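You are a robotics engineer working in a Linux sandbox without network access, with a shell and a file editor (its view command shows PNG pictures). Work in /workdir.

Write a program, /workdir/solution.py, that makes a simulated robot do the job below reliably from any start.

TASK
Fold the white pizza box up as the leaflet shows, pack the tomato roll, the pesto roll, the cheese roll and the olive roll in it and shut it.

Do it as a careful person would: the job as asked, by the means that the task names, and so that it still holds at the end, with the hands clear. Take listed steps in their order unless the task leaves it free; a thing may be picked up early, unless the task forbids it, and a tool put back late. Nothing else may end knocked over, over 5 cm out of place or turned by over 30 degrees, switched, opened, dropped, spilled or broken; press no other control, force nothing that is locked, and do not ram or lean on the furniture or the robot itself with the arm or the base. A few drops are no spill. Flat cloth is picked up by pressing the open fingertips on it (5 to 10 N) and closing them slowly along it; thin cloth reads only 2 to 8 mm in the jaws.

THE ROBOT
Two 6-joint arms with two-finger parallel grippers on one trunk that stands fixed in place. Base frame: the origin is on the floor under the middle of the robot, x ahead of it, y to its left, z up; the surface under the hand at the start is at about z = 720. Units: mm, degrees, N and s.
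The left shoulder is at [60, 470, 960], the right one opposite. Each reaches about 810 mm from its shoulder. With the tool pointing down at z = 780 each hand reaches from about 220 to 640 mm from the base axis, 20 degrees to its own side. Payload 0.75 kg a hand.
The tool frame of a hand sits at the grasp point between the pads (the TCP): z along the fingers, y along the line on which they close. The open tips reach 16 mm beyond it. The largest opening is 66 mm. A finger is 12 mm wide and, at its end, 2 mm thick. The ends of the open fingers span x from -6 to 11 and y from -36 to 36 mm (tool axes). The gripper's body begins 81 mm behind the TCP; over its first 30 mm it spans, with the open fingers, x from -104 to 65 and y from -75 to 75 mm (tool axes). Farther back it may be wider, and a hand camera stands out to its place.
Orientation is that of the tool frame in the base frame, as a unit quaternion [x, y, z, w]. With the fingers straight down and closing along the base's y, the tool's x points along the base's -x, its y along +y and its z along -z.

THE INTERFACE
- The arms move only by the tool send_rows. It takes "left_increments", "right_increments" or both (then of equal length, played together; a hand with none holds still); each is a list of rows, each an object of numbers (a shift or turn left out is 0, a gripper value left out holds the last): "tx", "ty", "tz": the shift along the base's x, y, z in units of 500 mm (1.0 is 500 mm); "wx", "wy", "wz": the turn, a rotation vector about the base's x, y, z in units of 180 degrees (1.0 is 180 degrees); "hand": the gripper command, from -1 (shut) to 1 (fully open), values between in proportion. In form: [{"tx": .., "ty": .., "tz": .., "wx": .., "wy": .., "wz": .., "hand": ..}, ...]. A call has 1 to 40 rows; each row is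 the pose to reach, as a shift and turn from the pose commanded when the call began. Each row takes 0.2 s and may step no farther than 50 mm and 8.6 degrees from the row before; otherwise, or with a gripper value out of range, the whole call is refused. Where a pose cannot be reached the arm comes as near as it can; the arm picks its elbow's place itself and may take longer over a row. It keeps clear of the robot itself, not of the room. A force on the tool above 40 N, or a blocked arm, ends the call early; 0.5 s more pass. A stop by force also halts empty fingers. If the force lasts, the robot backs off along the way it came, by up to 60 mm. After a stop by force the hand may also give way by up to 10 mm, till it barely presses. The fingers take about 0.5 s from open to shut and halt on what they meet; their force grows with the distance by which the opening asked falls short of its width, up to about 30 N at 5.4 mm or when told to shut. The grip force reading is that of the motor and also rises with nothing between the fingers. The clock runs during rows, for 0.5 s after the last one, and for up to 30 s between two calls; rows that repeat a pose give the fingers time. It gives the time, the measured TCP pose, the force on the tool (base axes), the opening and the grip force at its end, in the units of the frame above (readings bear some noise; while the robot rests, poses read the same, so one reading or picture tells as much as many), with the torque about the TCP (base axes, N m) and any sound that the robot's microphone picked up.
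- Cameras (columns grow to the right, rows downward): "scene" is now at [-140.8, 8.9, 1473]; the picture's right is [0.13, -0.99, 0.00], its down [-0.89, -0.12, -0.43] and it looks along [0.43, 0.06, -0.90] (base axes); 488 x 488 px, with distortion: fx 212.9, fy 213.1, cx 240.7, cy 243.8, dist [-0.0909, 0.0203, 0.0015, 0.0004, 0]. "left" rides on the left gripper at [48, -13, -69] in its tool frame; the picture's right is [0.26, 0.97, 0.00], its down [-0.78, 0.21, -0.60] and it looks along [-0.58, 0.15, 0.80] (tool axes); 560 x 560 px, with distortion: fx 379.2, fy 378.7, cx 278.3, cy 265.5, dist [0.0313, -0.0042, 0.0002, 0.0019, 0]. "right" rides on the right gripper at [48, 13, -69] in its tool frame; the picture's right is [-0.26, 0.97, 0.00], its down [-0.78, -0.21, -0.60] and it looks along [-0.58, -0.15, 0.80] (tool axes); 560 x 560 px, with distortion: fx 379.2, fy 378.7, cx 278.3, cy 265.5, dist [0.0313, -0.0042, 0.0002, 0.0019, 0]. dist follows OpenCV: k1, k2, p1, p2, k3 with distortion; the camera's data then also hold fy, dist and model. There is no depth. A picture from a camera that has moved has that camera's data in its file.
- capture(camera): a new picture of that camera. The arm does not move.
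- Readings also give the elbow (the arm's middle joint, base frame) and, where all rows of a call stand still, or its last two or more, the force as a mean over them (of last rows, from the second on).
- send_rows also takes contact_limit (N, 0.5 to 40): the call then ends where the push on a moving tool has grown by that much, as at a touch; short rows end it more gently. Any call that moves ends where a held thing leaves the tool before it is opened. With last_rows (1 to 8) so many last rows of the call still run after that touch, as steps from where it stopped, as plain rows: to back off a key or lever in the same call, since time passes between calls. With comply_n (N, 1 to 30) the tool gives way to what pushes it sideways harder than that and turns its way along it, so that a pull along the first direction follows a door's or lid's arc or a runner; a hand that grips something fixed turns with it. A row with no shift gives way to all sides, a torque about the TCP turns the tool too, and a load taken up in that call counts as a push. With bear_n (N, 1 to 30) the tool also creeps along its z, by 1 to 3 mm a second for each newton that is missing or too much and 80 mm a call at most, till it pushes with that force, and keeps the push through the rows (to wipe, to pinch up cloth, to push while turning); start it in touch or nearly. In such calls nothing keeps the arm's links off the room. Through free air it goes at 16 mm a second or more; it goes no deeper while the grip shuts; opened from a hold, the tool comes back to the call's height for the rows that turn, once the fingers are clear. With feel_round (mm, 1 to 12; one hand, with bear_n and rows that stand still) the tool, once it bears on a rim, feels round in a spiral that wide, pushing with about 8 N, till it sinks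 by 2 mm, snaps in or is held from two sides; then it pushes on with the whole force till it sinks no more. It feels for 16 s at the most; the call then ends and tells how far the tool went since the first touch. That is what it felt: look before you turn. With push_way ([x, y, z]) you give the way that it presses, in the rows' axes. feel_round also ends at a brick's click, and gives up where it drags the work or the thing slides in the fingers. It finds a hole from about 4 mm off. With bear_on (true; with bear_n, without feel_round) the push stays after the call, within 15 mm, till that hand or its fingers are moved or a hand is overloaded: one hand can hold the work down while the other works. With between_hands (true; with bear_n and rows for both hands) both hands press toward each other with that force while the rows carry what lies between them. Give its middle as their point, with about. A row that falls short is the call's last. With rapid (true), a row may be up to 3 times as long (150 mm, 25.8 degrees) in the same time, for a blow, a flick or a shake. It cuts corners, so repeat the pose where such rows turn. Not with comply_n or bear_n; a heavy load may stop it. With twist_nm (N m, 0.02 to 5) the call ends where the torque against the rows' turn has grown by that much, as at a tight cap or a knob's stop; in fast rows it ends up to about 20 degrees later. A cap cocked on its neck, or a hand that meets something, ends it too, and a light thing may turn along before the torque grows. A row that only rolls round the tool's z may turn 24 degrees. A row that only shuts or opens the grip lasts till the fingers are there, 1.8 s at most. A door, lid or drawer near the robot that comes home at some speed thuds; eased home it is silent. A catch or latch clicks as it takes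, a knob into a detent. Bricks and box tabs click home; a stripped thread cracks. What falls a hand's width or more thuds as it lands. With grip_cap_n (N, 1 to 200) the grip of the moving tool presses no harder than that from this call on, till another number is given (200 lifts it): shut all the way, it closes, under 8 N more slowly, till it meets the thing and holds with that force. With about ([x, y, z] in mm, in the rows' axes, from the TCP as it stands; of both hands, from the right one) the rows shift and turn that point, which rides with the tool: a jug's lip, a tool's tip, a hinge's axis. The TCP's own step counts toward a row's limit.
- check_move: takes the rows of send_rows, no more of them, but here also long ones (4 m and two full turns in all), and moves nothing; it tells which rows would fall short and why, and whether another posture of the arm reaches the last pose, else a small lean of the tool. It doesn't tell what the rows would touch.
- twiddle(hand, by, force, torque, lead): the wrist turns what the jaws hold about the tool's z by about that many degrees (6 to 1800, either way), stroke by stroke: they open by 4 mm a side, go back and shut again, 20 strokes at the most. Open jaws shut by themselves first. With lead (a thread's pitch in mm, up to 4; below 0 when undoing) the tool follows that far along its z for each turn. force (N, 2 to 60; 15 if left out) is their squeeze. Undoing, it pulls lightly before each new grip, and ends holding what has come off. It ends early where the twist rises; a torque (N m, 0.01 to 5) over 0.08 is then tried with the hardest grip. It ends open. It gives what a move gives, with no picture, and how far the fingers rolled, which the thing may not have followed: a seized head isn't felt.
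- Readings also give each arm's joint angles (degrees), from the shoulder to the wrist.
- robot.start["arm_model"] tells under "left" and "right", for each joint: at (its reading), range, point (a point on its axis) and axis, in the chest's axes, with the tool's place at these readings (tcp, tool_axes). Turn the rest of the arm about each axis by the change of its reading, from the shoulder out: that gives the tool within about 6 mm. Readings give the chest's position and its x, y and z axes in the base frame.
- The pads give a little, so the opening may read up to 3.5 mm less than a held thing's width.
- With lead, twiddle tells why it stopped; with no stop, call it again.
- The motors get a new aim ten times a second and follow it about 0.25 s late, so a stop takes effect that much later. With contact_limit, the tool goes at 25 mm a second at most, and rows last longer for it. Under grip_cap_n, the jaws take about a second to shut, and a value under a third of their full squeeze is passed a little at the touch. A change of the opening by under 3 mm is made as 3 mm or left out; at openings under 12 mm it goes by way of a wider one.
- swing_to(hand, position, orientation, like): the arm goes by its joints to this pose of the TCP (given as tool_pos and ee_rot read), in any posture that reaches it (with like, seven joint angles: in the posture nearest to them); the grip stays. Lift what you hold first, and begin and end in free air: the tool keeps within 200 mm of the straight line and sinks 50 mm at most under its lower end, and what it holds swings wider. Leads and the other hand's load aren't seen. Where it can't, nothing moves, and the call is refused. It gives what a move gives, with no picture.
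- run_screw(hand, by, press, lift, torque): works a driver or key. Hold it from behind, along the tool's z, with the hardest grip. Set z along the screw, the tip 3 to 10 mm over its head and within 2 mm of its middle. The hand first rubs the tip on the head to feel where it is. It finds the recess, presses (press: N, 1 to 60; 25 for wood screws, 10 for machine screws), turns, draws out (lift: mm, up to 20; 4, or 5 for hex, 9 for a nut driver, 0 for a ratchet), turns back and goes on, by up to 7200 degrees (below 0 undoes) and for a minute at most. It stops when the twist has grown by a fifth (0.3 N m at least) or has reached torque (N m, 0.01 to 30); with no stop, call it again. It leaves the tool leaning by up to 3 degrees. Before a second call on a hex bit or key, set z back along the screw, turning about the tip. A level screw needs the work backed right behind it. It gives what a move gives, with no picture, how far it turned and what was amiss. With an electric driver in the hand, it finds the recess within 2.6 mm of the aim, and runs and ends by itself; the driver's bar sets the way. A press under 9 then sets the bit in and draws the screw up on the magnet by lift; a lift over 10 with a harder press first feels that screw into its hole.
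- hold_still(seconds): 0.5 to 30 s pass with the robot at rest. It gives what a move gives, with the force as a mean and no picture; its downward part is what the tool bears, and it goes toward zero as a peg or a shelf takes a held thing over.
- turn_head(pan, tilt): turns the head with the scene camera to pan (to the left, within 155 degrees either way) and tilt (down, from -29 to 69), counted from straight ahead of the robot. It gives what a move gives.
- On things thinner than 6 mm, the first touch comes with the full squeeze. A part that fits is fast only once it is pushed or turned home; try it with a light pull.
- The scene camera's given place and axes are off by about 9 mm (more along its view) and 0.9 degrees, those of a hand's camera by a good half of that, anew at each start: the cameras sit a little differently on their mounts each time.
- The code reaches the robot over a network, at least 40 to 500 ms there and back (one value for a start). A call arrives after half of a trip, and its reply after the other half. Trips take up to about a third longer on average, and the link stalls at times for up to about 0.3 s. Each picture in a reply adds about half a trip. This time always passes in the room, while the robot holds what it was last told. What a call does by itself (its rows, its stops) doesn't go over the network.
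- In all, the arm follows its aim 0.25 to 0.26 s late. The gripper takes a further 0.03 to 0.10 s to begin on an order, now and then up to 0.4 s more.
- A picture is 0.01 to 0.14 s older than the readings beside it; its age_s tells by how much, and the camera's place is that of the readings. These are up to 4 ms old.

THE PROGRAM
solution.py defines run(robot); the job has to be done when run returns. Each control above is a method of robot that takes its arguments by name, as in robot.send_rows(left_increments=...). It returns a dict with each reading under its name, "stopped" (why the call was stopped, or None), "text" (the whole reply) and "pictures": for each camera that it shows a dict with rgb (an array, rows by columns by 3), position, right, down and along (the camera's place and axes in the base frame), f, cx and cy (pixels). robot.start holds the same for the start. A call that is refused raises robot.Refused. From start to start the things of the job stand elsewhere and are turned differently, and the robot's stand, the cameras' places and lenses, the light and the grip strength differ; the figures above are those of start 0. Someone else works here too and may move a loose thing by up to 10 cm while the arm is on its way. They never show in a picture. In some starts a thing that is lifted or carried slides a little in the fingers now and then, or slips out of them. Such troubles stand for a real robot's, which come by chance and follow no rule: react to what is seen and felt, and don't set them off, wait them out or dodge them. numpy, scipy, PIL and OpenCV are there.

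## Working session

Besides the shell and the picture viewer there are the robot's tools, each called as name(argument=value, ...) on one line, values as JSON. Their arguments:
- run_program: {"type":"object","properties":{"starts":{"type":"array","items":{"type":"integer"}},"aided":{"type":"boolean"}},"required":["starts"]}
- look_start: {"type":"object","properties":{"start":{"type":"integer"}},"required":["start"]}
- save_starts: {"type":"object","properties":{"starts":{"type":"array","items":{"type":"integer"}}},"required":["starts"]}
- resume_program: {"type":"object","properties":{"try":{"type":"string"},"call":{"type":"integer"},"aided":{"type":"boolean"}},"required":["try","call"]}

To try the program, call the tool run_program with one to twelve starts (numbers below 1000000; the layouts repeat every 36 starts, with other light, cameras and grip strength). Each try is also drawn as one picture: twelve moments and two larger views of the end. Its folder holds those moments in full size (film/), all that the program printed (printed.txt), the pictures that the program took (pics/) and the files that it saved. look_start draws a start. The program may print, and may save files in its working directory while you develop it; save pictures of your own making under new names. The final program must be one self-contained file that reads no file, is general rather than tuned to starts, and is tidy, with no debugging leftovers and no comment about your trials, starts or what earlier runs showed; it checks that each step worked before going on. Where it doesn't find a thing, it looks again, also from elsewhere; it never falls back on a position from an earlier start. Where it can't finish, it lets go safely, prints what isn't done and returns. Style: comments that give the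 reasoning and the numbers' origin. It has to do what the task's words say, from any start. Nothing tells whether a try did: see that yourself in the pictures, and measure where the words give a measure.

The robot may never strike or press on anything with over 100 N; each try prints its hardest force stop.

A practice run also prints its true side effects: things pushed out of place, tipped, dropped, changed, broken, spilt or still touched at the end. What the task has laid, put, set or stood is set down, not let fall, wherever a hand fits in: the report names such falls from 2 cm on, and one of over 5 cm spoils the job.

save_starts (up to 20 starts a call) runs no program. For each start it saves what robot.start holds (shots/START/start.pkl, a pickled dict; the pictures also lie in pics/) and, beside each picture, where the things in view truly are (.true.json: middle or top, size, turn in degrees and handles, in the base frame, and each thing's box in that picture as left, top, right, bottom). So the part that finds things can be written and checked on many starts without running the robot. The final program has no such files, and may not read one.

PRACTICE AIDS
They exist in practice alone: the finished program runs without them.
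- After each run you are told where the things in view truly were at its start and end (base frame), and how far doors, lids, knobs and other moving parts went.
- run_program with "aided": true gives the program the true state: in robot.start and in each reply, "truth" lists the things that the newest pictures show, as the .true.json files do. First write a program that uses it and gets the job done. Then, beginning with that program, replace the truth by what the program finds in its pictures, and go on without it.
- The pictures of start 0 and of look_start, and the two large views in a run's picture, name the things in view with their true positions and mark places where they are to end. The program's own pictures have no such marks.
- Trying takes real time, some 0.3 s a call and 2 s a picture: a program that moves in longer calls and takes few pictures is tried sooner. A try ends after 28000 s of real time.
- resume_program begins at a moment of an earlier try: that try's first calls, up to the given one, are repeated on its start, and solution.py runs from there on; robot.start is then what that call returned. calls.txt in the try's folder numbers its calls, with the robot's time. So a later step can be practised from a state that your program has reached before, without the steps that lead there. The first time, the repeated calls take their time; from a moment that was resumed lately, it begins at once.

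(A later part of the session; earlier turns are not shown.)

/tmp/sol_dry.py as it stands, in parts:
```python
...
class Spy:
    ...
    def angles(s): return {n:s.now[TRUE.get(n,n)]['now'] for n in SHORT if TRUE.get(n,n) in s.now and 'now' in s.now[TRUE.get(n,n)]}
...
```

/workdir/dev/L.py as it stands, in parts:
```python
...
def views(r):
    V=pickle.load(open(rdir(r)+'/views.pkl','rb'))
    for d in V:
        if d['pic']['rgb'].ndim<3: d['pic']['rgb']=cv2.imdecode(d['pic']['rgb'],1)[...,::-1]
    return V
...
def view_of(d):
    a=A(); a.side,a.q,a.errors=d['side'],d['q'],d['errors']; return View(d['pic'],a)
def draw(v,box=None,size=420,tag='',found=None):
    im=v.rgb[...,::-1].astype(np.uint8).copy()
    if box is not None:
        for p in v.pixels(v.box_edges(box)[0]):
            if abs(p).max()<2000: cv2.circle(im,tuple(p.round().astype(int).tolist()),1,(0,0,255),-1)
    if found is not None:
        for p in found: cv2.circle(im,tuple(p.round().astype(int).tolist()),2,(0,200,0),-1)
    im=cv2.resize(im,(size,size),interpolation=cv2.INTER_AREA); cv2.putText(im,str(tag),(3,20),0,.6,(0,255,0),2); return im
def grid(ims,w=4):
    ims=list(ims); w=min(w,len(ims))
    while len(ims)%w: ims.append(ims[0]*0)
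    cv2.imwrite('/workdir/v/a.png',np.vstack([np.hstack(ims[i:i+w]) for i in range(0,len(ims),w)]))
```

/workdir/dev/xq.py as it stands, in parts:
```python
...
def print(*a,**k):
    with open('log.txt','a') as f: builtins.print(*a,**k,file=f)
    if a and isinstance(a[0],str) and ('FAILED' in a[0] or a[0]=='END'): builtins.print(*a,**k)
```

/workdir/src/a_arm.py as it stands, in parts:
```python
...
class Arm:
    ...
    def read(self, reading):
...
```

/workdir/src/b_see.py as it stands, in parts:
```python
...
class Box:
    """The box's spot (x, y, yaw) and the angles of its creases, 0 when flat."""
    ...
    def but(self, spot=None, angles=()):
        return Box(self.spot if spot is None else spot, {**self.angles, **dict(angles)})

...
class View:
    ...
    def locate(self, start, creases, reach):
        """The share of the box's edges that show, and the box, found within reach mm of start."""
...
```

```bash
cd /workdir; sed -n 268,320p src/e_job.py; cat src/d_bench.py
```

```text
        def rock(cap):
            self.grip(arm, 0, cap, rest=3)
            for lean in (-3, -6, 0):
                self.go(arm, self.across((-90.5, 8 + self.level), way[0], lean, way[1]), push=-4 * UP, rest=2)

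        arm = self.right
        for cap in (6, 2.5):
            self.grip(arm, 0, cap, rest=5)
        for _ in range(5):
            rock(200)
            if arm.gap < 10:  # that is, three layers of card
                break
        rock(5)
        self.grip(arm, 18, rest=3)
        self.rise(arm)

    def press_front(self):
        arm = self.right
        spin = arm.choose((90, -90), lambda k: [self.across((-87, 55), k)])
        self.land(arm, lambda: self.across((-87, 55), spin), 60, 4)
        for force in (10, 18):
            self.go(arm, self.across((-87, 53), spin), push=-force * UP, rest=2)
        self.rise(arm, 50)

    def lock_front(self):
        """The tabs click as they take. Without a click the wall may have unrolled again."""
        def stands():
            for arm in self.arms:
                self.withdraw(arm)
            if self.clicks:
                self.look(self.left)
            else:
                self.look(self.left, 'front wall', 'inner wall', or_else=UNROLLED)
            if self.box.angles['front wall'] > 80:
                self.box = self.box.but(angles=LOCKED)
            return self.box.angles['front wall'] > 80

        self.clicks = 0
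        for _ in range(5):
            with suppress(Astray):
                if self.box.angles['front wall'] < 80:
                    self.slide(self.spot_for('front wall'))
                    way = self.roll_front()
                else:
                    self.pinch(self.right, lambda: self.across((-90.5, 8), way[0], 0, way[1]), 70 * UP)
                self.seat_front(way)
                if self.clicks or stands():
                    self.press_front()
                    if stands() and self.clicks:
                        return
        if not stands():
            raise GiveUp('the front wall does not lock')



# -------------------------------------------------------------------- looking, holding, moving

# Where the box lies for each piece of work: there both hands reach it, and stay clear of each
# other, of the robot's platform and of the leaflet. The third number is how far inside the
# table's near edge its middle has to be, for the fingers to have the table under them.
SPOTS = {'start far side': (385, 225, 75), 'far side': (385, 225, 75),
         'start near side': (445, 230, 172), 'near side': (425, 230, 75),
         'ears': (412, 258, 75), 'front wall': (392, 78, 75), 'back wall': (420, 40, 75),
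         'far wing': (385, 20, 50), 'near wing': (460, 20, 75), 'rolls': (420, 12, 100)}
PARKED = {side: (shoulder + [280, 0, 60], DOWN) for side, shoulder in SHOULDER.items()}
BOARD_LIMIT = -160  # at those spots the blank and the right hand need the table down to this y


class Bench(Rig):
    """The arms, and what they know of the things on the table."""

    def __init__(self, robot):
        super().__init__(robot)
        self.box, self.board = Box((430, 200, 0)), np.array([430, -150, 0.0])  # first guesses
        self.edge = 0  # the x of the table's near edge
        self.board_home = None  # where the board stood, once it has been moved
        for arm in self.arms:
            arm.lens = View(robot.start['pictures'][arm.side], arm)  # to foresee what it would show
        self.wall_grip = None  # (spin, side lean) while the right hand pinches the front wall

    def obstacles(self):
        rolls = np.mgrid[-90:91:30, -90:91:30, 32:33].reshape(3, -1).T
        return np.vstack([self.box.cloud(), place(self.board, rolls)])

    def spot_for(self, work):
        x, y, inside = SPOTS[work]
        return np.array([max(x, self.edge + inside), y, 0])

    def make_way(self, arm, way):
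        """Park the other hand if it is idle and would be close to this one at these joint angles."""
        if not arm.other.at_work() and any(arm.apart(q) < 15 for q in way if q is not None):
            self.travel(arm.other, PARKED[arm.other.side], self.obstacles(), WIDE)

    def move_to(self, arm, pose, opening=WIDE):
        for _ in range(3):
            self.make_way(arm, self.route(arm, pose, self.obstacles()))
            self.travel(arm, pose, self.obstacles(), opening)
            if np.linalg.norm(arm.pose()[0] - pose[0]) < 30:
                return
            self.rise(arm, 40)
        raise GiveUp(f'the {arm.side} hand does not get to {pose[0].round()}')

    def park(self, arm):
        self.move_to(arm, PARKED[arm.side])

    def rise(self, arm, height=70):
        arm.goal = arm.pose()[0], arm.goal[1]
        self.make_way(arm, [inverse(arm.side, moved(arm.goal, z * UP), arm.q) for z in (0, height)])
        self.go(arm, moved(arm.goal, height * UP), free=True)

    def shoot(self, arm):
        return View(self.robot.capture(camera=arm.side)['pictures'][arm.side], arm)

    def viewpoints(self, arm, target):
        """Poses from which the hand's camera faces target: the easiest, then ever other ones."""
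        obstacles, poses, costs = self.obstacles(), [], []
        margin = 40 if arm.other.at_work() else 0  # an idle hand would make way
        for heading, pitch, distance in product(range(-90, 91, 30), range(-25, 36, 15),
                                                (270, 330, 400, 480, 570, 680)):
            axes = rz(arm.heading(target) + heading) @ ry(pitch) @ DOWN
            position = target - axes @ (arm.mount[0] + arm.mount[1][:, 2] * distance)
            # The leaflet stands at the table's far side, so the hand keeps to the near half.
            if position[0] < 480 and np.linalg.norm(obstacles - position, axis=1).min() > 90:
                poses.append((position, axes))
                costs.append(arm.strain(poses[-1:], margin) + abs(heading) / 6 + abs(pitch - 5) / 3
                             + abs(distance - 330) / 8)
        unlike = np.full(len(poses), 60.0)
        while poses and min(costs) < np.inf:
            best = int(np.argmin(costs - unlike))
            yield poses[best]
            costs[best] = np.inf
            turns = [np.linalg.norm(rotvec(axes @ poses[best][1].T)) for _, axes in poses]
            unlike = np.minimum(unlike, turns)

    def view_from(self, arm, pose):
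        with suppress(GiveUp):  # a picture from as near as the hand gets may do as well
            self.move_to(arm, pose)
        return self.shoot(arm)

    def views(self, arm, target, count):
        return (self.view_from(arm, pose) for pose in islice(self.viewpoints(arm, target), count))

    def head_views(self):
        for arm in self.arms:
            self.withdraw(arm)
        for pan in (None, 0, 30, -30):
            if pan is not None:
                self.robot.turn_head(pan=pan, tilt=60)
            yield View(self.robot.capture(camera='scene')['pictures']['scene'])

    def survey_box(self):
        """Find the box roughly, with the head's camera."""
        box = self.box.but((430, 200, 0))
        for view in self.head_views():
            score, spot = view.search(view.white, view.box_edges(box), box.spot, 260, range(-60, 61, 4), 11)
            if score > 0.35:
                self.box = box.but(view.fit(box.but(spot), reaches=(3, 2))[0].spot)
                return
        raise GiveUp('the box is not to be seen')

    def survey_board(self):
        best = 0, None
        for view in self.head_views():
            best = max(best, find_board(view, (430, -150), 240), key=lambda b: b[0])
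            if best[0] > 0.55:  # other things score up to 0.5
                break
        self.board = best[1]

    def find_table_edge(self):
        """The nearest line along y from which on the head's picture is a third brighter."""
        view = View(self.robot.capture(camera='scene')['pictures']['scene'])
        # That camera is off by up to 25 mm on the table; the box, whose spot is known, shows by how much.
        seen = view.search(view.white, view.box_edges(self.box), self.box.spot, 44, range(-4, 5, 2), 4)[1]
        off = np.clip(seen[0] - self.box.spot[0], -25, 25)
        grid, rgb = view.from_above(np.array([420 + off, 200, TABLE]), 400, 4)
        brightness, x = np.log(rgb[..., 0] + 10), grid[:-3, 0, 0] + 6 - off
        rise = np.median(brightness[3:] - brightness[:-3], 1)
        self.edge = x[(rise > 0.3) & (x < self.box.spot[0] - 80) & (x < 400)].max(initial=0)

    def calibrate(self, arm):
        """Find an arm's errors from seven pictures of the card that lies flat.

        An error at the waist turns all that an arm sees alike. It shows only when the right arm
        is brought to agree with the left one about the box's spot, and then for both of them.
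        """
        # The joints read up to a few degrees wrong, the wrist's most. The camera sits some
        # millimetres off on its mount, most along its view, and half a degree askew.
        usual = np.array([1, 1, 1, 3, 3, 3, 4, 4, 7, 0.5, 0.5, 0.5])
        doubt = np.array([40, 40, 10] if arm is self.left else [2, 2, 0.4])

        def misses(x):
            errors, spot, left_waist = x[:12], x[12:15], x[15]
            swing, shoulder = self.left.errors[0] - left_waist, SHOULDER['left'] * [1, 1, 0]
            known = shoulder + rz(swing) @ (self.box.spot - shoulder) + swing * UP
            return np.concatenate([errors / usual, (spot - known) / doubt, [left_waist]] + [
                0.5 * ((view.pixels(place(spot, points), view.corrected(errors)) - pixels) * normals).sum(1)
                for view, points, pixels, normals in seen])

        for _ in range(3):
            seen, x = [], np.r_[arm.errors, self.box.spot, self.left.errors[0]]
            for view in self.views(arm, place(self.box.spot, [0, -20, 0]), 7):
                arm.lens.open |= view.open  # only the fingers are dark in every picture
                view.camera, box = view.corrected(x[:12]), self.box.but(x[12:15])
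                view.align(box)
                box, (points, pixels, normals), counts = view.fit(box, (), (20, 10, 5, 3), 3, 15)
                flat = points[:, 2] < TABLE + CARD + 1
                if flat.sum() > 40 and counts[0].sum() > 0.5 * counts[1].sum():
                    points = (points - place(box.spot, [0, 0, 0])) @ rz(box.spot[2])
                    seen.append((view, points[flat], pixels[flat], normals[flat]))
                    x = least_squares(misses, x, max_nfev=8).x
            if len(seen) >= 4 and np.percentile(abs(misses(x)), 90) < 2 and abs(misses(x)[12:15]).max() < 8:
                self.left.errors[0] = x[15]
                arm.errors, self.box = x[:12], self.box.but(x[12:15])
                for each in self.arms:
                    each.goal = forward(each.side, each.aim + each.errors[:6])
                return
            # The pictures disagree: the box has been moved between them.
            self.survey_box() if arm is self.left else self.look(self.left)
        raise GiveUp(f'the {arm.side} camera does not show the box clearly')

    def look(self, arm, *creases, or_else=None):
        """Measure the box's spot and these creases with a hand's camera; the first has to show.

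        The creases may also have the angles or_else, instead of those expected.
        """
        def vagueness(pose):
            arm.lens.camera = pose[0] + pose[1] @ arm.mount[0], pose[1] @ arm.mount[1]
            return arm.lens.vagueness(self.box, creases[:1])

        for _ in range(2):
            middle, crease = (self.box.crease(name)[0] for name in ('floor', (creases + ('floor',))[0]))
            poses = list(islice(self.viewpoints(arm, 0.3 * middle + 0.7 * crease), 12))
            # The easier viewpoints come first, and get a start of 8 % each.
            for k in np.argsort([vagueness(pose) * 1.08 ** k for k, pose in enumerate(poses)])[:3]:
                view = self.view_from(arm, poses[k])
                guesses = [self.box, self.box.but(angles=or_else)] if or_else else [self.box]
                for reach in (20, 130):
                    share, box = max((view.locate(guess, creases, reach) for guess in guesses), key=lambda b: b[0])
                    if share > 0.6:
                        self.box = box
                        return
            self.survey_box()
        raise GiveUp(f'the {(creases + ("box",))[0]} is not to be seen')

    def look_at_board(self):
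        """One clear picture of the board will do, or two dim ones that agree."""
        spots = []
        for _ in range(3):
            for view in self.views(self.right, place(self.board, [0, 0, BOARD_HEIGHT]), 3):
                score, spot = find_board(view, self.board, 140)
                if score > 0.55 or score > 0.35 and any(np.hypot(*(spot - old)[:2]) < 15 for old in spots):
                    self.board = spot
                    return view
                spots.append(spot)
            self.survey_board()
        raise GiveUp('the board is not to be seen')

    def hover(self, arm, pose_of, opening):
        """Come to pose_of(), and see from there that the box is still where it was."""
        self.move_to(arm, pose_of(), opening)
        box, _, (found, sought) = self.shoot(arm).fit(self.box, (), (14, 7, 4), 4)
        if found.sum() > max(15, 0.4 * sought.sum()):
            self.box = self.box.but(box.spot)
        elif sought.sum() > 20:
            before = self.box.spot
            self.look(arm)
            if np.hypot(*(self.box.spot - before)[:2]) > 10:
                raise Astray
            self.move_to(arm, pose_of(), opening)

    def land(self, arm, pose_of, opening, force):
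        """Set the fingers down on the box at pose_of() and press with that force."""
        self.hover(arm, lambda: moved(arm.above(pose_of(), 24), 45 * UP), opening)
        self.go(arm, arm.above(pose_of(), 24), free=True)
        self.touch_down(arm, pose_of(), force)

    def feel_down(self, arm, pose):
        """Lower the fingers to 9 mm under the rolls' tops; one in their way gets 5 N at most."""
        self.go(arm, pose, mm=5, free=True)
        if arm.pose()[0][2] > pose[0][2] + 5:
            self.rise(arm)
            raise Astray

    def touch_down(self, arm, pose, force):
        self.go(arm, arm.above(pose, 7), mm=8, free=True)
        self.go(arm, pose, push=-2 * UP, mm=4)
        # The push counts from the height at which the fingers have come to rest.
        self.go(arm, moved(pose, (arm.pose()[0] - pose[0]) * UP), push=-force * UP, rest=1)

    def pinning(self, arm, point):
        """The pose that pins the card down at a point, leaning out of the other hand's way."""
        def pose(way):
            return leaning(point, arm.heading(point) + way[0], way[1])

        return pose(arm.choose(product((0, -25, 25), range(0, 43, 3)),
                               lambda w: [arm.above(pose(w), 24), pose(w)],
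                               lambda w: abs(w[0]) + abs(w[1] - 35) / 2))

    def hold(self, arm, u, v, opening=WIDE, force=10):
        if arm.push.any():
            if np.linalg.norm(arm.tip() - place(self.box.spot, [u, v, CARD])) < 15:
                return
            self.rise(arm)
        self.land(arm, lambda: self.pinning(arm, place(self.box.spot, [u, v, CARD])), opening, force)

    def withdraw(self, arm):
        """Let go of the box and get out of the way."""
        if arm is self.right:
            self.wall_grip = None
        if arm.opening == 0:
            self.grip(arm, 30, rest=1)
        if arm.at_work():
            self.rise(arm)
        self.park(arm)

    def across(self, point, spin, lean=0, side_lean=0, gap=0, spot=None):
        """The hand over the box's middle line, with its body leaning toward the front by lean.

        With a spin of 0 or 180 it closes along v, and a gap puts the rear fingertip (below 0,
        the front one) on the point (v, z); with 90 or -90 it closes along u.
        """
        spot = self.box.spot if spot is None else spot
        axes = rz(spot[2]) @ rx(lean) @ ry(-side_lean) @ rz(spin) @ DOWN
        return at(place(spot, [0, *point]), axes, gap * ray(spin)[0])

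    def slide(self, spot):
        """Bring the box to a spot. It can be turned only by a wall, and else keeps its yaw."""
        angles = self.box.angles
        for attempt in range(5):
            off, shut = self.box.spot - spot, angles['lid'] > 75
            by_wall = angles['far side'] > 70 and max(spot[0], self.box.spot[0]) < 485 and not shut
            if np.hypot(*off[:2]) < 10 + 3 * attempt and (abs(off[2]) < 3 + attempt or not by_wall):
                return
            with suppress(Astray):
                if not by_wall:
                    self.drag_box(spot, [0, 45, 54] if shut else [0, 40, CARD], 7 + attempt)
                elif angles['front wall'] > 80:
                    self.carry_by_front(spot)
                else:
                    self.carry_by_side(spot)
                self.look(self.left)
        raise GiveUp('the box does not slide')

    def drag(self, arm, start, end, force, mm):
        """Fingers grip better than the table does, so what they press on comes along."""
        shift = (end[0] - start[0]) * [1, 1, 0]
        pull = 0.4 * shift / max(np.linalg.norm(shift), 1)
        self.go(arm, moved(end, arm.goal[0] - start[0]), mm=mm, push=force * (pull - UP))
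        self.rise(arm)

    def drag_box(self, goal, point, force):
        def pose(spin):
            return at(place(self.box.spot, point), rz(self.box.spot[2] + spin) @ DOWN)

        def shift():
            return np.append(goal[:2] - self.box.spot[:2], 0)

        arm = self.left
        self.withdraw(self.right)
        spin = arm.choose(range(0, 360, 30), lambda k: [arm.above(pose(k), 24), pose(k), moved(pose(k), shift())])
        self.land(arm, lambda: pose(spin), WIDE, force)
        self.drag(arm, pose(spin), moved(pose(spin), shift()), force, 10)
        self.box = self.box.but(self.box.spot + shift())

    def carry_by_side(self, spot):
        def pose(where, way):
            out, spin, v, lean = way
            axes = rz(where[2]) @ ry(4 * out) @ rx(lean) @ rz(spin) @ DOWN
            return at(place(where, [101 * out, v, 28]), axes)

        arm = self.left
        self.withdraw(self.right)
        sides = [out for out, name in ((-1, 'near side'), (1, 'far side')) if self.box.angles[name] > 70]
        way = arm.choose(product(sides, (90, -90), (-60, 0, 60), range(-30, 31, 15)),
                         lambda w: [pose(where, w) for where in np.linspace(self.box.spot, spot, 3)],
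                         lambda w: abs(w[3]) + abs(w[2]) / 20)
        self.pinch(arm, lambda: pose(self.box.spot, way), 70 * UP)
        self.go(arm, pose(spot, way), degrees=4, rest=1)
        self.box = self.box.but(spot)
        self.grip(arm, 30, rest=1)
        self.rise(arm)

    def pinch(self, arm, pose_of, away):
        """Shut the fingers on upright card at pose_of(), coming from away."""
        self.hover(arm, lambda: moved(pose_of(), away), 44)
        self.go(arm, pose_of(), free=True)
        self.grip(arm, 0)

    def take_front(self):
        """Pinch the double front wall, in a way that reaches all the spots for the lid's folds."""
        def pose(way, spot=None):
            return self.across((-90.5, 34), way[0], 0, way[1], spot=spot)

        if not self.wall_grip:
            spots = self.box.spot, self.spot_for('far wing'), self.spot_for('near wing')
            way = self.right.choose(product((0, 180), range(0, 31, 10)),
                                    lambda w: [pose(w, spot) for spot in spots],
                                    lambda w: w[1] / 5)
            self.pinch(self.right, lambda: pose(way), 70 * UP)
            self.wall_grip = way

    def carry_by_front(self, spot):
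        self.take_front()
        spin, side_lean = self.wall_grip
        self.go(self.right, self.across((-90.5, 33.5), spin, 0, side_lean, spot=spot), mm=12, degrees=4, rest=1)
        self.box = self.box.but(spot)

    def slide_board(self, goal):
        for attempt in range(7):
            view = self.look_at_board()
            if np.hypot(*(self.board - goal)[:2]) < 14 + 3 * attempt:
                return
            with suppress(Astray):
                self.drag_board(goal, view, (10, 8, 12)[attempt % 3])
        raise GiveUp('the board does not slide')

    def drag_board(self, goal, view, force):
        """Drag the board to a spot, with the shut fingers pressed on it between the rolls."""
        arm, middle = self.right, place(self.board, [0, 0, BOARD_HEIGHT])
        shift = 1.04 * np.append((goal - self.board)[:2], 0)  # the fingers creep by that much
        tops = [top for _, top in find_rolls(view, middle + ROLL_HEIGHT * UP, 140)]
        # The board swings round till its middle trails the fingers, and that is how it is steered.
        spin, heading = ((goal - self.board)[2] + 45) % 90 - 45, arm.heading(middle + shift / 2)
        steering = rz(bearing(shift) - spin)
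        ahead = middle + 30 * steering[:, 0]

        def reach(shares):
            """The largest of these shares of the way that the hand reaches, and its lean there."""
            return arm.choose(product(shares, range(0, 41, 5)),
                              lambda w: [leaning(ahead + w[0] * shift + [10, 10, z], heading, w[1])
                                         for z in (0, 80)], lambda w: w[1] / 2 - 1000 * w[0])

        (_, lean), (share, last_lean) = reach([0]), reach([1, 0.9, 0.8, 0.6])

        def crowding(point):
            fingers = point[:2] - np.outer([0, ROLL_HEIGHT * np.tan(np.radians(lean))], ray(heading))
            return sum(max(0, ROLL_RADIUS + 22 - np.hypot(*(top[:2] - fingers).T).min()) for top in tops)

        point = min(place(self.board, np.mgrid[-60:61:3, -60:61:3, 12:13].reshape(3, -1).T),
                    key=lambda p: 20 * crowding(p) + abs((p - ahead) @ steering) @ [1, 4, 0])
        pose = leaning(point, heading, lean)
        self.move_to(arm, moved(pose, 80 * UP))
        for height in (65, 30):  # the board or a roll may be moved while the hand is on its way
            self.go(arm, arm.above(pose, height), free=True)
            tops = [top for _, top in find_rolls(self.shoot(arm), point + ROLL_HEIGHT * UP, 110)]
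            if crowding(point) > 10:
                self.rise(arm)
                raise Astray
        self.grip(arm, 0)
        self.feel_down(arm, arm.above(pose, 11))
        if self.board_home is None:
            self.board_home = self.board
        self.touch_down(arm, pose, force)
        self.drag(arm, pose, leaning(point + share * shift, heading + spin, last_lean), force, 8)
        self.board = self.board + share * shift
```

```bash
cd /workdir; cat src/b_see.py; cat dev/L.py; cat dev/mk
```

```text
# ----------------------------------------------------------------------------------- the box

CARD = 3.0  # its thickness; the creases turn about the middle of it


def mirrored(half):
    return half + [(-u, v) for u, v in half[::-1]]


def panel_table():
    """name: (parent, a point of its crease, the way out from the crease, convex outline).

    All in the flat blank's own axes, as measured in close pictures of it: from the middle of
    the floor, v towards the lid and u to the right of that, which is away from the robot.
    """
    def strip(parent, half_width, crease, end):
        outline = mirrored([(half_width, crease), (half_width, end)])
        return parent, (0, crease), 90 * np.sign(end), outline

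    panels = {'floor': (None, (0, 0), 0, mirrored([(99, -94), (99, 94)])),
              'front wall': strip('floor', 100, -94, -145.1),
              'wall top': strip('front wall', 95.5, -145.1, -152),
              'inner wall': strip('wall top', 95.5, -152, -201.5),
              'back wall': strip('floor', 99, 94, 145),
              'lid': strip('back wall', 94.3, 145, 323),
              'lid flap': ('lid', (0, 323), 90, mirrored([(88, 323), (79, 364.5)]))}
    side = [(99, -91), (150.2, -91), (150.2, 91), (99, 91)]
    ear = [(102.2, 90.7), (148.2, 90.7), (148.2, 129), (140, 150), (102.2, 150)]
    wing = [(94.3, 149.5), (105, 152.5), (120, 166.5), (137, 194), (137, 298), (94.3, 315)]
    for name, s in (('far', 1), ('near', -1)):
        panels[name + ' side'] = 'floor', (s * 99, 0), 90 - s * 90, np.array(side) * [s, 1]
        panels[name + ' wing'] = 'lid', (s * 94.3, 285), 90 - s * 90, np.array(wing) * [s, 1]
        for end, e in (('front', -1), ('back', 1)):
            outline = np.array(ear) * [s, e]
            panels[f'{name} {end} ear'] = name + ' side', (s * 127, e * 90.7), e * 90, outline
    return panels


class Panel:
    """One stiff piece of the card, with points along its rim and all over it."""

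    def __init__(self, parent, crease, way_out, outline):
        self.parent, self.crease, self.way_out = parent, np.array([*crease, 0.0]), way_out
        corners = np.array(outline, float)
        ends = np.roll(corners, -1, 0)
        lengths = np.linalg.norm(ends - corners, axis=1)
        normals = (ends - corners)[:, ::-1] * [1, -1] / lengths[:, None]
        self.normals = normals * np.sign(((corners - corners.mean(0)) * normals).sum(1))[:, None]
        self.limits = (corners * self.normals).sum(1)
        rim = [[*(a + (b - a) * t), 0, *normal, 0]
               for a, b, normal, length in zip(corners, ends, self.normals, lengths) if length > 8
               for t in np.linspace(3 / length, 1 - 3 / length, max(2, int(length / 5)))]
        self.rim, self.outward = np.hsplit(np.array(rim), 2)
        self.width = ((corners - crease) @ ray(way_out)).max()
        low, high = corners.min(0), corners.max(0)
        grid = np.mgrid[low[0]:high[0]:22, low[1]:high[1]:22, 0:1].reshape(3, -1).T
        self.inside = grid[self.holds(grid)]

    def holds(self, points, margin=0.0):
        return (points[:, :2] @ self.normals.T <= self.limits + margin).all(1)


PANELS = {name: Panel(*shape) for name, shape in panel_table().items()}
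for piece in PANELS.values():
    piece.cut = ~np.any([other.holds(piece.rim + piece.outward, 0.1) for other in PANELS.values()], 0)


class Box:
    """The box's spot (x, y, yaw) and the angles of its creases, 0 when flat."""

    def __init__(self, spot, angles=()):
        self.spot = np.array(spot, float)
        self.angles = {**dict.fromkeys(PANELS, 0.0), **dict(angles)}

    def but(self, spot=None, angles=()):
        return Box(self.spot if spot is None else spot, {**self.angles, **dict(angles)})

    def frames(self):
        """name: (shift, axes) that take the flat blank's points to where that panel is now."""
        frames = {None: (place(self.spot, [0, 0, CARD / 2]), rz(self.spot[2]))}
        for name, panel in PANELS.items():
            shift, axes = frames[panel.parent]
            if self.angles[name]:
                folded = axes @ rz(panel.way_out) @ ry(-self.angles[name]) @ rz(-panel.way_out)
                shift, axes = shift + (axes - folded) @ panel.crease, folded
            frames[name] = shift, axes
        return frames

    def crease(self, name):
        """A point of a crease, and axes there: x out along the unfolded flap, z out of its inside."""
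        panel = PANELS[name]
        shift, axes = self.frames()[panel.parent]
        return shift + axes @ panel.crease, axes @ rz(panel.way_out)

    def cloud(self, every=3):
        """Points all over the card, with every so many of those along the rims."""
        frames = self.frames()
        return np.vstack([frames[name][0] + np.vstack([panel.rim[::every], panel.inside]) @ frames[name][1].T
                          for name, panel in PANELS.items()])

    def edges(self, eye):
        """The rim points that, seen from eye, have white card on one side only.

        Gives for each its panel's number and, on the flat blank, the point, the way to the dark
        side and the way along the rim.
        """
        frames, found = self.frames(), []
        for k, (name, panel) in enumerate(PANELS.items()):
            shift, axes = frames[name]
            local_eye = axes.T @ (eye - shift)
            sight = local_eye - panel.rim
            sight /= np.linalg.norm(sight, axis=1)[:, None]
            face, along = np.sign(local_eye[2]) * UP, np.cross(panel.outward, UP)
            # Rims that no crease joins to another panel show their brown cut, if they face the eye.
            brown = panel.cut & ((sight * panel.outward).sum(1) > 0.4)
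            # An upright outer face may get its light from the table alone, and then looks like wood.
            white = (local_eye[2] > 0 or axes[2, 2] < -0.5) & (brown | (abs(sight[:, 2]) > 0.08))
            same = np.ones((len(sight), 1))
            found += [np.c_[k * same, panel.rim + face * CARD / 2, panel.outward - np.outer(brown, face),
                            along, panel.outward, brown, 0 * same][white],
                      np.c_[k * same, panel.rim - face * CARD / 2, face * same,
                            along, -face * same, brown, same][brown]]
        found = np.vstack(found)
        owner, (flat, dark, along, off) = found[:, 0].astype(int), np.hsplit(found[:, 1:13], 4)
        brown, rear = found[:, 13:].T > 0
        beside, hidden, backed = self.points(owner, flat + 2 * off), False, False
        for k, (name, panel) in enumerate(PANELS.items()):
            shift, axes = frames[name]
            local_eye, sight = axes.T @ (eye - shift), (beside - eye) @ axes
            depth = -local_eye[2] / np.where(sight[:, 2] == 0, 1e-9, sight[:, 2])
            hit = (owner != k) & (depth > 0) & panel.holds(local_eye + sight * depth[:, None], 1.5)
            hidden, backed = hidden | hit & (depth < 1), backed | hit
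        # A cut's rear rim shows only against white card, a face's rim only against its cut or wood.
        seen = ~hidden & np.where(rear, backed, brown | ~backed)
        return owner[seen], flat[seen], dark[seen], along[seen]

    def points(self, owner, flat):
        frames = self.frames()
        shifts, axes = (np.array([frames[name][k] for name in PANELS]) for k in (0, 1))
        return shifts[owner] + np.einsum('nij,nj->ni', axes[owner], flat)


def outer_face(end, lengths, angles):
    """(v, z) on the card's outside, so far along each panel before (-1) or behind (1) the floor."""
    total = np.cumsum(angles)
    v, z = [94, CARD / 2] + ray(total) @ lengths + CARD / 2 * ray(total[-1] - 90)
    return np.array([end * v, z])


def carried_by(name):
    """The numbers of a panel and of those that hang on it."""
    family = {name}
    for other, panel in PANELS.items():
        if panel.parent in family:
            family.add(other)
    return [k for k, other in enumerate(PANELS) if other in family]


# ------------------------------------------------------------------------------------ seeing

def camera_of(picture):
    u, _, v = np.linalg.svd(np.array([picture['right'], picture['down'], picture['along']]).T)
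    return np.array(picture['position'], float), u @ v


class View:
    """A picture with its lens, and the place of its camera."""

    def __init__(self, picture, arm=None):
        self.rgb = picture['rgb'].astype(np.float32)
        self.lens = [picture[key] for key in ('f', 'fy', 'cx', 'cy')] + list(picture['dist'][:4])
        self.told = self.camera = camera_of(picture)
        if arm:
            self.side, self.q = arm.side, arm.q.copy()
            self.camera = self.corrected(arm.errors)
        smooth = cv2.GaussianBlur(self.rgb, (0, 0), 0.8)
        red, green, blue = np.moveaxis(smooth, 2, 0)
        # The robot is the only large black thing over the table.
        dark = (smooth.max(2) < 0.36 * np.percentile(smooth.max(2), 90)).astype(np.uint8)
        size = 11 if arm else 3
        dark = cv2.morphologyEx(dark, cv2.MORPH_OPEN, np.ones((size, size)))
        self.open = cv2.dilate(dark, np.ones((size + 2, size + 2))) == 0
        # Wood and the card's brown cut have about half as much blue as red, whatever the shade;
        # the board has three fifths as much green as red, the table four fifths.
        self.white = (blue - 0.5 * red) / 100
        self.reddish = (red - green) / (red + 20) / 0.2

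    def corrected(self, errors):
        """The hand camera's place, given the errors of its arm."""
        (read, read_axes), (true, axes) = forward(self.side, self.q), forward(self.side, self.q + errors[:6])
        return (true + axes @ (read_axes.T @ (self.told[0] - read) + errors[6:9]),
                axes @ turn(errors[9:]) @ read_axes.T @ self.told[1])

    def pixels(self, points, camera=None):
        centre, axes = camera or self.camera
        fx, fy, cx, cy, k1, k2, p1, p2 = self.lens
        x, y, z = np.moveaxis((points - centre) @ axes, -1, 0)
        x, y = x / np.maximum(z, 5), y / np.maximum(z, 5)
        r = np.minimum(x * x + y * y, 3)  # beyond the picture's corners the lens model fails
        radial = 1 + k1 * r + k2 * r * r
        return np.stack([fx * (x * radial + 2 * p1 * x * y + p2 * (r + 2 * x * x)) + cx,
                         fy * (y * radial + 2 * p2 * x * y + p1 * (r + 2 * y * y)) + cy], -1)

    def sample(self, image, pixels):
        """The image at the nearest pixels; 0 outside it."""
        padded = np.pad(image, [(1, 1)] * 2 + [(0, 0)] * (image.ndim - 2))
        index = np.clip(pixels + 1.5, 0, len(padded) - 1).astype(int)
        return padded[index[..., 1], index[..., 0]]

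    def normals(self, points, outward, along):
        """Pixels of edge points, and the edge's outward normal in the picture."""
        pixels = self.pixels(points)
        across = (self.pixels(points + along) - pixels)[:, ::-1] * [1, -1]
        across *= np.sign((across * (self.pixels(points + outward) - pixels)).sum(1))[:, None]
        return pixels, across / (np.linalg.norm(across, axis=1)[:, None] + 1e-9)

    def slopes(self, image, blur):
        """The way in which the image falls; every clear edge counts the same, as about 1."""
        smooth = cv2.GaussianBlur(image, (0, 0), blur)
        slopes = -np.dstack(np.gradient(smooth)[::-1]) * blur * 2.5 / 0.35
        slopes /= np.maximum(1, np.linalg.norm(slopes, axis=2))[..., None]
        return slopes * self.open[..., None]

    def search(self, image, edges, spot, reach, turns, step):
        """Slide and turn a thing's edges (points, outward, along) to where the image falls off."""
        middle, best = place(spot, [0, 0, 0]), (-np.inf, spot)
        pixel = np.linalg.norm(middle - self.camera[0]) / self.lens[0]
        slopes = self.slopes(image, max(1.2, 0.65 * step / pixel))
        shifts = np.mgrid[-reach:reach + 1:step, -reach:reach + 1:step, 0:1].reshape(3, -1).T
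        points, outward, along = (e[::len(e) // 150 + 1] for e in edges)
        for angle in turns:
            axes = rz(angle)
            turned = middle + (points - middle) @ axes.T
            normals = self.normals(turned, outward @ axes.T, along @ axes.T)[1]
            score = (self.sample(slopes, self.pixels(turned + shifts[:, None])) * normals).sum(2).mean(1)
            best = max(best, (score.max(), spot + [*shifts[score.argmax(), :2], angle]), key=lambda b: b[0])
        return best

    def align(self, box):
        """Turn the camera, by up to 13 degrees, to where the box's outline fits the picture best."""
        centre, axes = self.camera
        points, outward, along = (e[::len(e) // 150 + 1] for e in self.box_edges(box))
        turns = turn(np.mgrid[-13:13.1, -13:13.1, -10:10.1:2.5].reshape(3, -1).T)
        pixels = self.pixels((points - centre) @ axes @ turns, (0, np.eye(3)))
        normals = self.normals(points, outward, along)[1]
        score = (self.sample(self.slopes(self.white, 5), pixels) * normals).sum((1, 2))
        self.camera = centre, axes @ turns[score.argmax()]

    def nearest_edges(self, image, pixels, normals, reach):
        """Where the image falls most steeply near each pixel, along its normal, and if it does."""
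        steps = np.arange(-reach - 1, reach + 1.1, 0.5)
        probes = pixels[:, None] + normals[:, None] * steps[:, None]
        values = map_coordinates(image, [probes[..., 1], probes[..., 0]], order=1, mode='nearest')
        fall = (values[:, :-2] - values[:, 2:]) * self.sample(self.open, probes[:, 1:-1])
        k = (fall * np.exp(-0.5 * (steps[1:-1] / reach) ** 2))[:, 1:-1].argmax(1) + 1
        before, peak, after = (fall[np.arange(len(k)), k + i] for i in (-1, 0, 1))
        vertex = 0.5 * (before - after) / np.minimum(before - 2 * peak + after, -1e-6)
        return pixels + normals * (steps[1:-1][k] + 0.5 * np.clip(vertex, -1, 1))[:, None], peak > 0.06

    def box_edges(self, box, edges=None):
        """The box's visible edges in the base frame: points, outward and along."""
        owner, flat, outward, along = edges or box.edges(self.camera[0])
        points = box.points(owner, flat)
        return points, box.points(owner, flat + outward) - points, box.points(owner, flat + along) - points

    def scan(self, box, name):
        """The box with that angle of a crease at which its flap's edges show best."""
        slopes = self.slopes(self.white, 1)

        def score(trial):
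            owner, *_ = edges = trial.edges(self.camera[0])
            pixels, normals = self.normals(*self.box_edges(trial, edges))
            # Rims of two panels that fall on one edge of the picture have to share it.
            twice = ((np.linalg.norm(pixels[:, None] - pixels, axis=2) < 9) & (owner[:, None] != owner)
                     & (normals @ normals.T > 0.9)).any(1)
            # An edge that is in plain view and doesn't show counts against the angle, and so
            # does a difference from what is expected.
            falls = [(self.sample(slopes, pixels + k * normals) * normals).sum(1) for k in np.linspace(-3, 3, 5)]
            marks = np.max(falls, 0) - 0.3 * self.sample(self.open, pixels)
            return (marks / (1 + twice)).sum() - abs(trial.angles[name] - box.angles[name]) / 10

        least = -45 if name.endswith('ear') else -21  # ears get bent back as their side is folded
        return max((box.but(angles={name: angle}) for angle in range(least, 97, 3)), key=score)

    def fit(self, box, creases=(), reaches=(9, 5, 3), doubt=40, slack=1):
        """Fit the box's spot, which may be off by doubt mm, and these creases to the nearest edges.

        The camera may be off by slack times 1.5 mm and 0.3 degrees. Gives the box, the edges
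        found (points, pixels, normals), and for each panel how many were found and looked for.
        """
        start, first_camera = box, self.camera
        # The other folded creases get a little play, lest their errors shift the spot.
        loose = [name for name, angle in box.angles.items() if name not in creases
                 and (angle or box.angles[PANELS[name].parent or name])]
        spread = np.r_[doubt, doubt, doubt / 3, slack * np.repeat([1.5, 0.3], 3),
                       [15] * len(creases), [2] * len(loose)]

        def guess(x):
            angles = {name: start.angles[name] + change for name, change in zip([*creases, *loose], x[9:])}
            return start.but(start.spot + x[:3], angles), (first_camera[0] + x[3:6], turn(x[6:9]) @ first_camera[1])

        def misses(x):
            trial, camera = guess(x)
            return ((self.pixels(trial.points(owner, flat), camera) - found) * normals).sum(1)

        x = np.zeros(len(spread))
        for reach in reaches:
            edges = box.edges(self.camera[0])
            pixels, normals = self.normals(*self.box_edges(box, edges))
            in_view = self.sample(self.open, pixels)
            found, good = self.nearest_edges(self.white, pixels, normals, reach)
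            owner, flat, found, normals = (e[good & in_view] for e in (edges[0], edges[1], found, normals))
            for _ in range(3):
                # Far misses are other edges. Neighbours err alike, so each counts as 2.5 px off.
                weight = 0.4 / np.sqrt(1 + (misses(x) / max(0.6, reach / 5)) ** 2)
                x = least_squares(lambda x: np.r_[weight * misses(x), x / spread], x, max_nfev=2).x
            box, self.camera = guess(x)
        close = abs(misses(x)) < 1.5
        counts = np.array([np.bincount(o, minlength=len(PANELS)) for o in (owner[close], edges[0][in_view])])
        self.camera = first_camera
        return box, (box.points(owner, flat)[close], found[close], normals[close]), counts

    def vagueness(self, box, creases):
        """How far off a fit to this view would leave the spot and the creases, in mm and degrees."""
        owner, flat, *_ = edges = box.edges(self.camera[0])
        pixels, normals = self.normals(*self.box_edges(box, edges))
        trials = ([box.but(box.spot + step) for step in np.eye(3)]
                  + [box.but(angles={name: box.angles[name] + 1}) for name in creases])
        # Raised flaps stand less surely than what lies on the table.
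        weight = np.where(box.points(owner, flat)[:, 2] < TABLE + 8, 0.4, 0.2) * self.sample(self.open, pixels)
        j = weight * [((self.pixels(trial.points(owner, flat)) - pixels) * normals).sum(1) for trial in trials]
        return np.sqrt(np.trace(np.linalg.inv(j @ j.T + 0.01 * np.eye(len(j)))))

    def locate(self, start, creases, reach):
        """The share of the box's edges that show, and the box, found within reach mm of start."""
        turns = np.linspace(-1, 1, 9 + reach // 10) * reach / 4
        spot = self.search(self.white, self.box_edges(start), start.spot, reach, turns, 4 + reach / 30)[1]
        box = self.fit(start.but(spot))[0]
        for name in creases:
            box = self.scan(box, name)
        box, _, (found, sought) = self.fit(box, creases)
        box = start.but(box.spot, {name: box.angles[name] for name in creases})
        for panels in map(carried_by, creases[:1]):
            if found[panels].sum() < max(5, 0.5 * sought[panels].sum()):
                return 0, box
        return found.sum() / max(66, sought.sum()), box

    def from_above(self, middle, reach, step):
        """Points of the level plane through middle, rows along x, and their colours."""
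        grid = middle + np.moveaxis(np.mgrid[-reach:reach:step, -reach:reach:step, 0:1][..., 0], 0, 2)
        pixels = self.pixels(grid).astype(np.float32)
        return grid, cv2.remap(self.rgb, pixels, None, cv2.INTER_LINEAR)
import glob,pickle,sys,os
for _f in sorted(glob.glob('/workdir/src/*.py')): exec(compile(open(_f).read(),_f,'exec'))
np.set_printoptions(precision=1,suppress=True,linewidth=200)
TRUE={'near side':'left side','far side':'right side','near front ear':'left front ear','far front ear':'right front ear','near back ear':'left back ear','far back ear':'right back ear','near wing':'left lid wing','far wing':'right lid wing'}
def rdir(r): 
    a,_,b=r.partition(':'); return sorted(glob.glob(f'/workdir/runs/{a}_start{b or "*"}'))[0]
def views(r):
    V=pickle.load(open(rdir(r)+'/views.pkl','rb'))
    for d in V:
        if d['pic']['rgb'].ndim<3: d['pic']['rgb']=cv2.imdecode(d['pic']['rgb'],1)[...,::-1]
    return V
def calls(r): return pickle.load(open(rdir(r)+'/calls.pkl','rb'))
class A: pass
def view_of(d):
    a=A(); a.side,a.q,a.errors=d['side'],d['q'],d['errors']; return View(d['pic'],a)
def draw(v,box=None,size=420,tag='',found=None):
    im=v.rgb[...,::-1].astype(np.uint8).copy()
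    if box is not None:
        for p in v.pixels(v.box_edges(box)[0]):
            if abs(p).max()<2000: cv2.circle(im,tuple(p.round().astype(int).tolist()),1,(0,0,255),-1)
    if found is not None:
        for p in found: cv2.circle(im,tuple(p.round().astype(int).tolist()),2,(0,200,0),-1)
    im=cv2.resize(im,(size,size),interpolation=cv2.INTER_AREA); cv2.putText(im,str(tag),(3,20),0,.6,(0,255,0),2); return im
def grid(ims,w=4):
    ims=list(ims); w=min(w,len(ims))
    while len(ims)%w: ims.append(ims[0]*0)
    cv2.imwrite('/workdir/v/a.png',np.vstack([np.hstack(ims[i:i+w]) for i in range(0,len(ims),w)]))
#!/bin/bash
# mk [last step|-] [run call] : dev build ; mk final
cd /workdir
if [ "$1" = final ]; then cat src/*.py > solution.py; python3 -m py_compile solution.py; exit; fi
cat src/*.py dev/rig.py > solution.py
[ -n "$X" ] && cat dev/$X.py >> solution.py
[ -z "$1" -o "$1" = - ] && echo "LAST=None" >> solution.py || echo "LAST='$1'" >> solution.py
[ -z "$2" ] && echo "RESUME=None" >> solution.py || echo "RESUME=('$2',$3)" >> solution.py
python3 -m py_compile solution.py
```

```bash
cd /workdir; cat > /tmp/a.py <<'E'
exec(open('/workdir/dev/L.py').read())
V=views('118:147')
print(len(V)); print(V[0].keys())
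ims=[]
for k,d in enumerate(V[-8:]):
    v=view_of(d); 
    print(k,{kk:d[kk] for kk in d if kk not in('pic','q','errors')})
E
python3 /tmp/a.py | cut -c1-700; tail -20 runs/118_start147/printed.txt; ls runs/118_start147
```

```text
8
dict_keys(['n', 'side', 'q', 'errors', 'spot', 'angles', 'board', 'truth', 'pic', 'why'])
0 {'n': 252, 'side': 'right', 'spot': array([411.8, 259.2,   0.5]), 'angles': {'floor': 0.0, 'front wall': 0.0, 'wall top': 0.0, 'inner wall': 0.0, 'back wall': 0.0, 'lid': 0.0, 'lid flap': 0.0, 'far side': np.float64(94.49999335232118), 'far wing': 0.0, 'far front ear': np.float64(0.18420593981932204), 'far back ear': np.float64(2.8429250661858205), 'near side': np.float64(89.10405218658885), 'near wing': 0.0, 'near front ear': np.float64(86.43615954268815), 'near back ear': np.float64(89.17307544266137)}, 'board': array([ 322. , -279. ,  -78.5]), 'truth': {'': {'name': 'white pizza box', 'centre': [417.0, 259.0, 722.0], 'size': [198.0, 188.0, 3.0], 'yaw': -1.0, 'tilt': 0, 'foot_top_z': [72
1 {'n': 258, 'side': 'left', 'spot': array([408.9, 257.6,  -0.5]), 'angles': {'floor': 0.0, 'front wall': 0.0, 'wall top': 0.0, 'inner wall': 0.0, 'back wall': 0.0, 'lid': 0.0, 'lid flap': 0.0, 'far side': np.float64(94.49999335232118), 'far wing': 0.0, 'far front ear': np.float64(0.18420593981932204), 'far back ear': np.float64(2.8429250661858205), 'near side': np.float64(89.10405218658885), 'near wing': 0.0, 'near front ear': np.float64(86.43615954268815), 'near back ear': np.float64(89.17307544266137)}, 'board': array([ 322. , -279. ,  -78.5]), 'truth': {'': {'name': 'white pizza box', 'centre': [417.0, 259.0, 722.0], 'size': [198.0, 188.0, 3.0], 'yaw': -1.0, 'tilt': 0, 'foot_top_z': [720
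2 {'n': 267, 'side': 'left', 'spot': array([411.9, 257. ,  -0.6]), 'angles': {'floor': 0.0, 'front wall': 0.0, 'wall top': 0.0, 'inner wall': 0.0, 'back wall': 0.0, 'lid': 0.0, 'lid flap': 0.0, 'far side': np.float64(94.49999335232118), 'far wing': 0.0, 'far front ear': 88, 'far back ear': np.float64(2.8429250661858205), 'near side': np.float64(89.10405218658885), 'near wing': 0.0, 'near front ear': np.float64(86.43615954268815), 'near back ear': np.float64(89.17307544266137)}, 'board': array([ 322. , -279. ,  -78.5]), 'truth': {'': {'name': 'white pizza box', 'centre': [417.0, 259.0, 722.0], 'size': [198.0, 188.0, 3.0], 'yaw': -1.0, 'tilt': 0, 'foot_top_z': [720.0, 723.0]}, 'tomato roll': {
3 {'n': 269, 'side': 'left', 'spot': array([411.9, 257. ,  -0.6]), 'angles': {'floor': 0.0, 'front wall': 0.0, 'wall top': 0.0, 'inner wall': 0.0, 'back wall': 0.0, 'lid': 0.0, 'lid flap': 0.0, 'far side': np.float64(94.49999335232118), 'far wing': 0.0, 'far front ear': 88, 'far back ear': np.float64(2.8429250661858205), 'near side': np.float64(89.10405218658885), 'near wing': 0.0, 'near front ear': np.float64(86.43615954268815), 'near back ear': np.float64(89.17307544266137)}, 'board': array([ 322. , -279. ,  -78.5]), 'truth': {'': {'name': 'white pizza box', 'centre': [417.0, 259.0, 722.0], 'size': [198.0, 188.0, 3.0], 'yaw': -1.0, 'tilt': 0, 'foot_top_z': [720.0, 723.0]}, 'tomato roll': {
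4 {'n': 271, 'side': 'left', 'spot': array([411.9, 257. ,  -0.6]), 'angles': {'floor': 0.0, 'front wall': 0.0, 'wall top': 0.0, 'inner wall': 0.0, 'back wall': 0.0, 'lid': 0.0, 'lid flap': 0.0, 'far side': np.float64(94.49999335232118), 'far wing': 0.0, 'far front ear': 88, 'far back ear': np.float64(2.8429250661858205), 'near side': np.float64(89.10405218658885), 'near wing': 0.0, 'near front ear': np.float64(86.43615954268815), 'near back ear': np.float64(89.17307544266137)}, 'board': array([ 322. , -279. ,  -78.5]), 'truth': {'': {'name': 'white pizza box', 'centre': [417.0, 259.0, 722.0], 'size': [198.0, 188.0, 3.0], 'yaw': -1.0, 'tilt': 0, 'foot_top_z': [720.0, 723.0]}, 'tomato roll': {
5 {'n': 277, 'side': 'left', 'spot': array([402. , 260.8,  -1.3]), 'angles': {'floor': 0.0, 'front wall': 0.0, 'wall top': 0.0, 'inner wall': 0.0, 'back wall': 0.0, 'lid': 0.0, 'lid flap': 0.0, 'far side': np.float64(94.49999335232118), 'far wing': 0.0, 'far front ear': 88, 'far back ear': np.float64(2.8429250661858205), 'near side': np.float64(89.10405218658885), 'near wing': 0.0, 'near front ear': np.float64(86.43615954268815), 'near back ear': np.float64(89.17307544266137)}, 'board': array([ 322. , -279. ,  -78.5]), 'truth': {'': {'name': 'white pizza box', 'centre': [416.0, 257.0, 722.0], 'size': [198.0, 188.0, 3.0], 'yaw': -1.0, 'tilt': 0, 'foot_top_z': [720.0, 723.0]}, 'tomato roll': {
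6 {'n': 279, 'side': 'left', 'spot': array([402. , 260.8,  -1.3]), 'angles': {'floor': 0.0, 'front wall': 0.0, 'wall top': 0.0, 'inner wall': 0.0, 'back wall': 0.0, 'lid': 0.0, 'lid flap': 0.0, 'far side': np.float64(94.49999335232118), 'far wing': 0.0, 'far front ear': 88, 'far back ear': np.float64(2.8429250661858205), 'near side': np.float64(89.10405218658885), 'near wing': 0.0, 'near front ear': np.float64(86.43615954268815), 'near back ear': np.float64(89.17307544266137)}, 'board': array([ 322. , -279. ,  -78.5]), 'truth': {'': {'name': 'white pizza box', 'centre': [416.0, 257.0, 722.0], 'size': [198.0, 188.0, 3.0], 'yaw': -1.0, 'tilt': 0, 'foot_top_z': [720.0, 723.0]}, 'tomato roll': {
7 {'n': 281, 'side': 'left', 'spot': array([402. , 260.8,  -1.3]), 'angles': {'floor': 0.0, 'front wall': 0.0, 'wall top': 0.0, 'inner wall': 0.0, 'back wall': 0.0, 'lid': 0.0, 'lid flap': 0.0, 'far side': np.float64(94.49999335232118), 'far wing': 0.0, 'far front ear': 88, 'far back ear': np.float64(2.8429250661858205), 'near side': np.float64(89.10405218658885), 'near wing': 0.0, 'near front ear': np.float64(86.43615954268815), 'near back ear': np.float64(89.17307544266137)}, 'board': array([ 322. , -279. ,  -78.5]), 'truth': {'': {'name': 'white pizza box', 'centre': [416.0, 257.0, 722.0], 'size': [198.0, 188.0, 3.0], 'yaw': -1.0, 'tilt': 0, 'foot_top_z': [720.0, 723.0]}, 'tomato roll': {
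 bend(F19 max-35) survey_box survey_box
FAILED 284 GiveUp('the far front ear is not to be seen') ['turn_in_ears:1489', 'fold:1325', 'g:1920', 'look:1083'] [416.0, 257.0] y-1 FS82 FBE-35 NS88 NBE88
calls.pkl
calls.txt
film
film.png
pics
printed.txt
solution.py
views.pkl
```

```bash
cd /workdir; cat > /tmp/a.py <<'E'
exec(open('/workdir/dev/L.py').read())
V=views('118:147')
ims=[]
for k,d in enumerate(V[2:]):
    v=view_of(d); b=Box(d['spot'],d['angles'])
    s,bb=v.locate(b,('far front ear',),20)
    b2=b.but(angles={'far side':86})
    s2,bb2=v.locate(b2,('far front ear',),20)
    b3=b.but(angles={'far side':82,'far back ear':-35})
    s3,bb3=v.locate(b3,('far front ear',),20)
    print(k,round(s,2),round(bb.angles['far front ear']),round(s2,2),round(bb2.angles['far front ear']),round(s3,2),round(bb3.angles['far front ear']))
    ims.append(draw(v,bb,tag=k))
grid(ims,3)
E
python3 /tmp/a.py
```

```text
0 0 -39 0.88 -37 0.93 -37
1 0 -39 0.91 -37 0.92 -37
2 0 87 0 -30 0 -33
3 0 93 0.91 -33 0.92 -33
4 0 -37 0.88 -34 0.92 -34
5 0 -36 0.9 -35 0.92 -34
```

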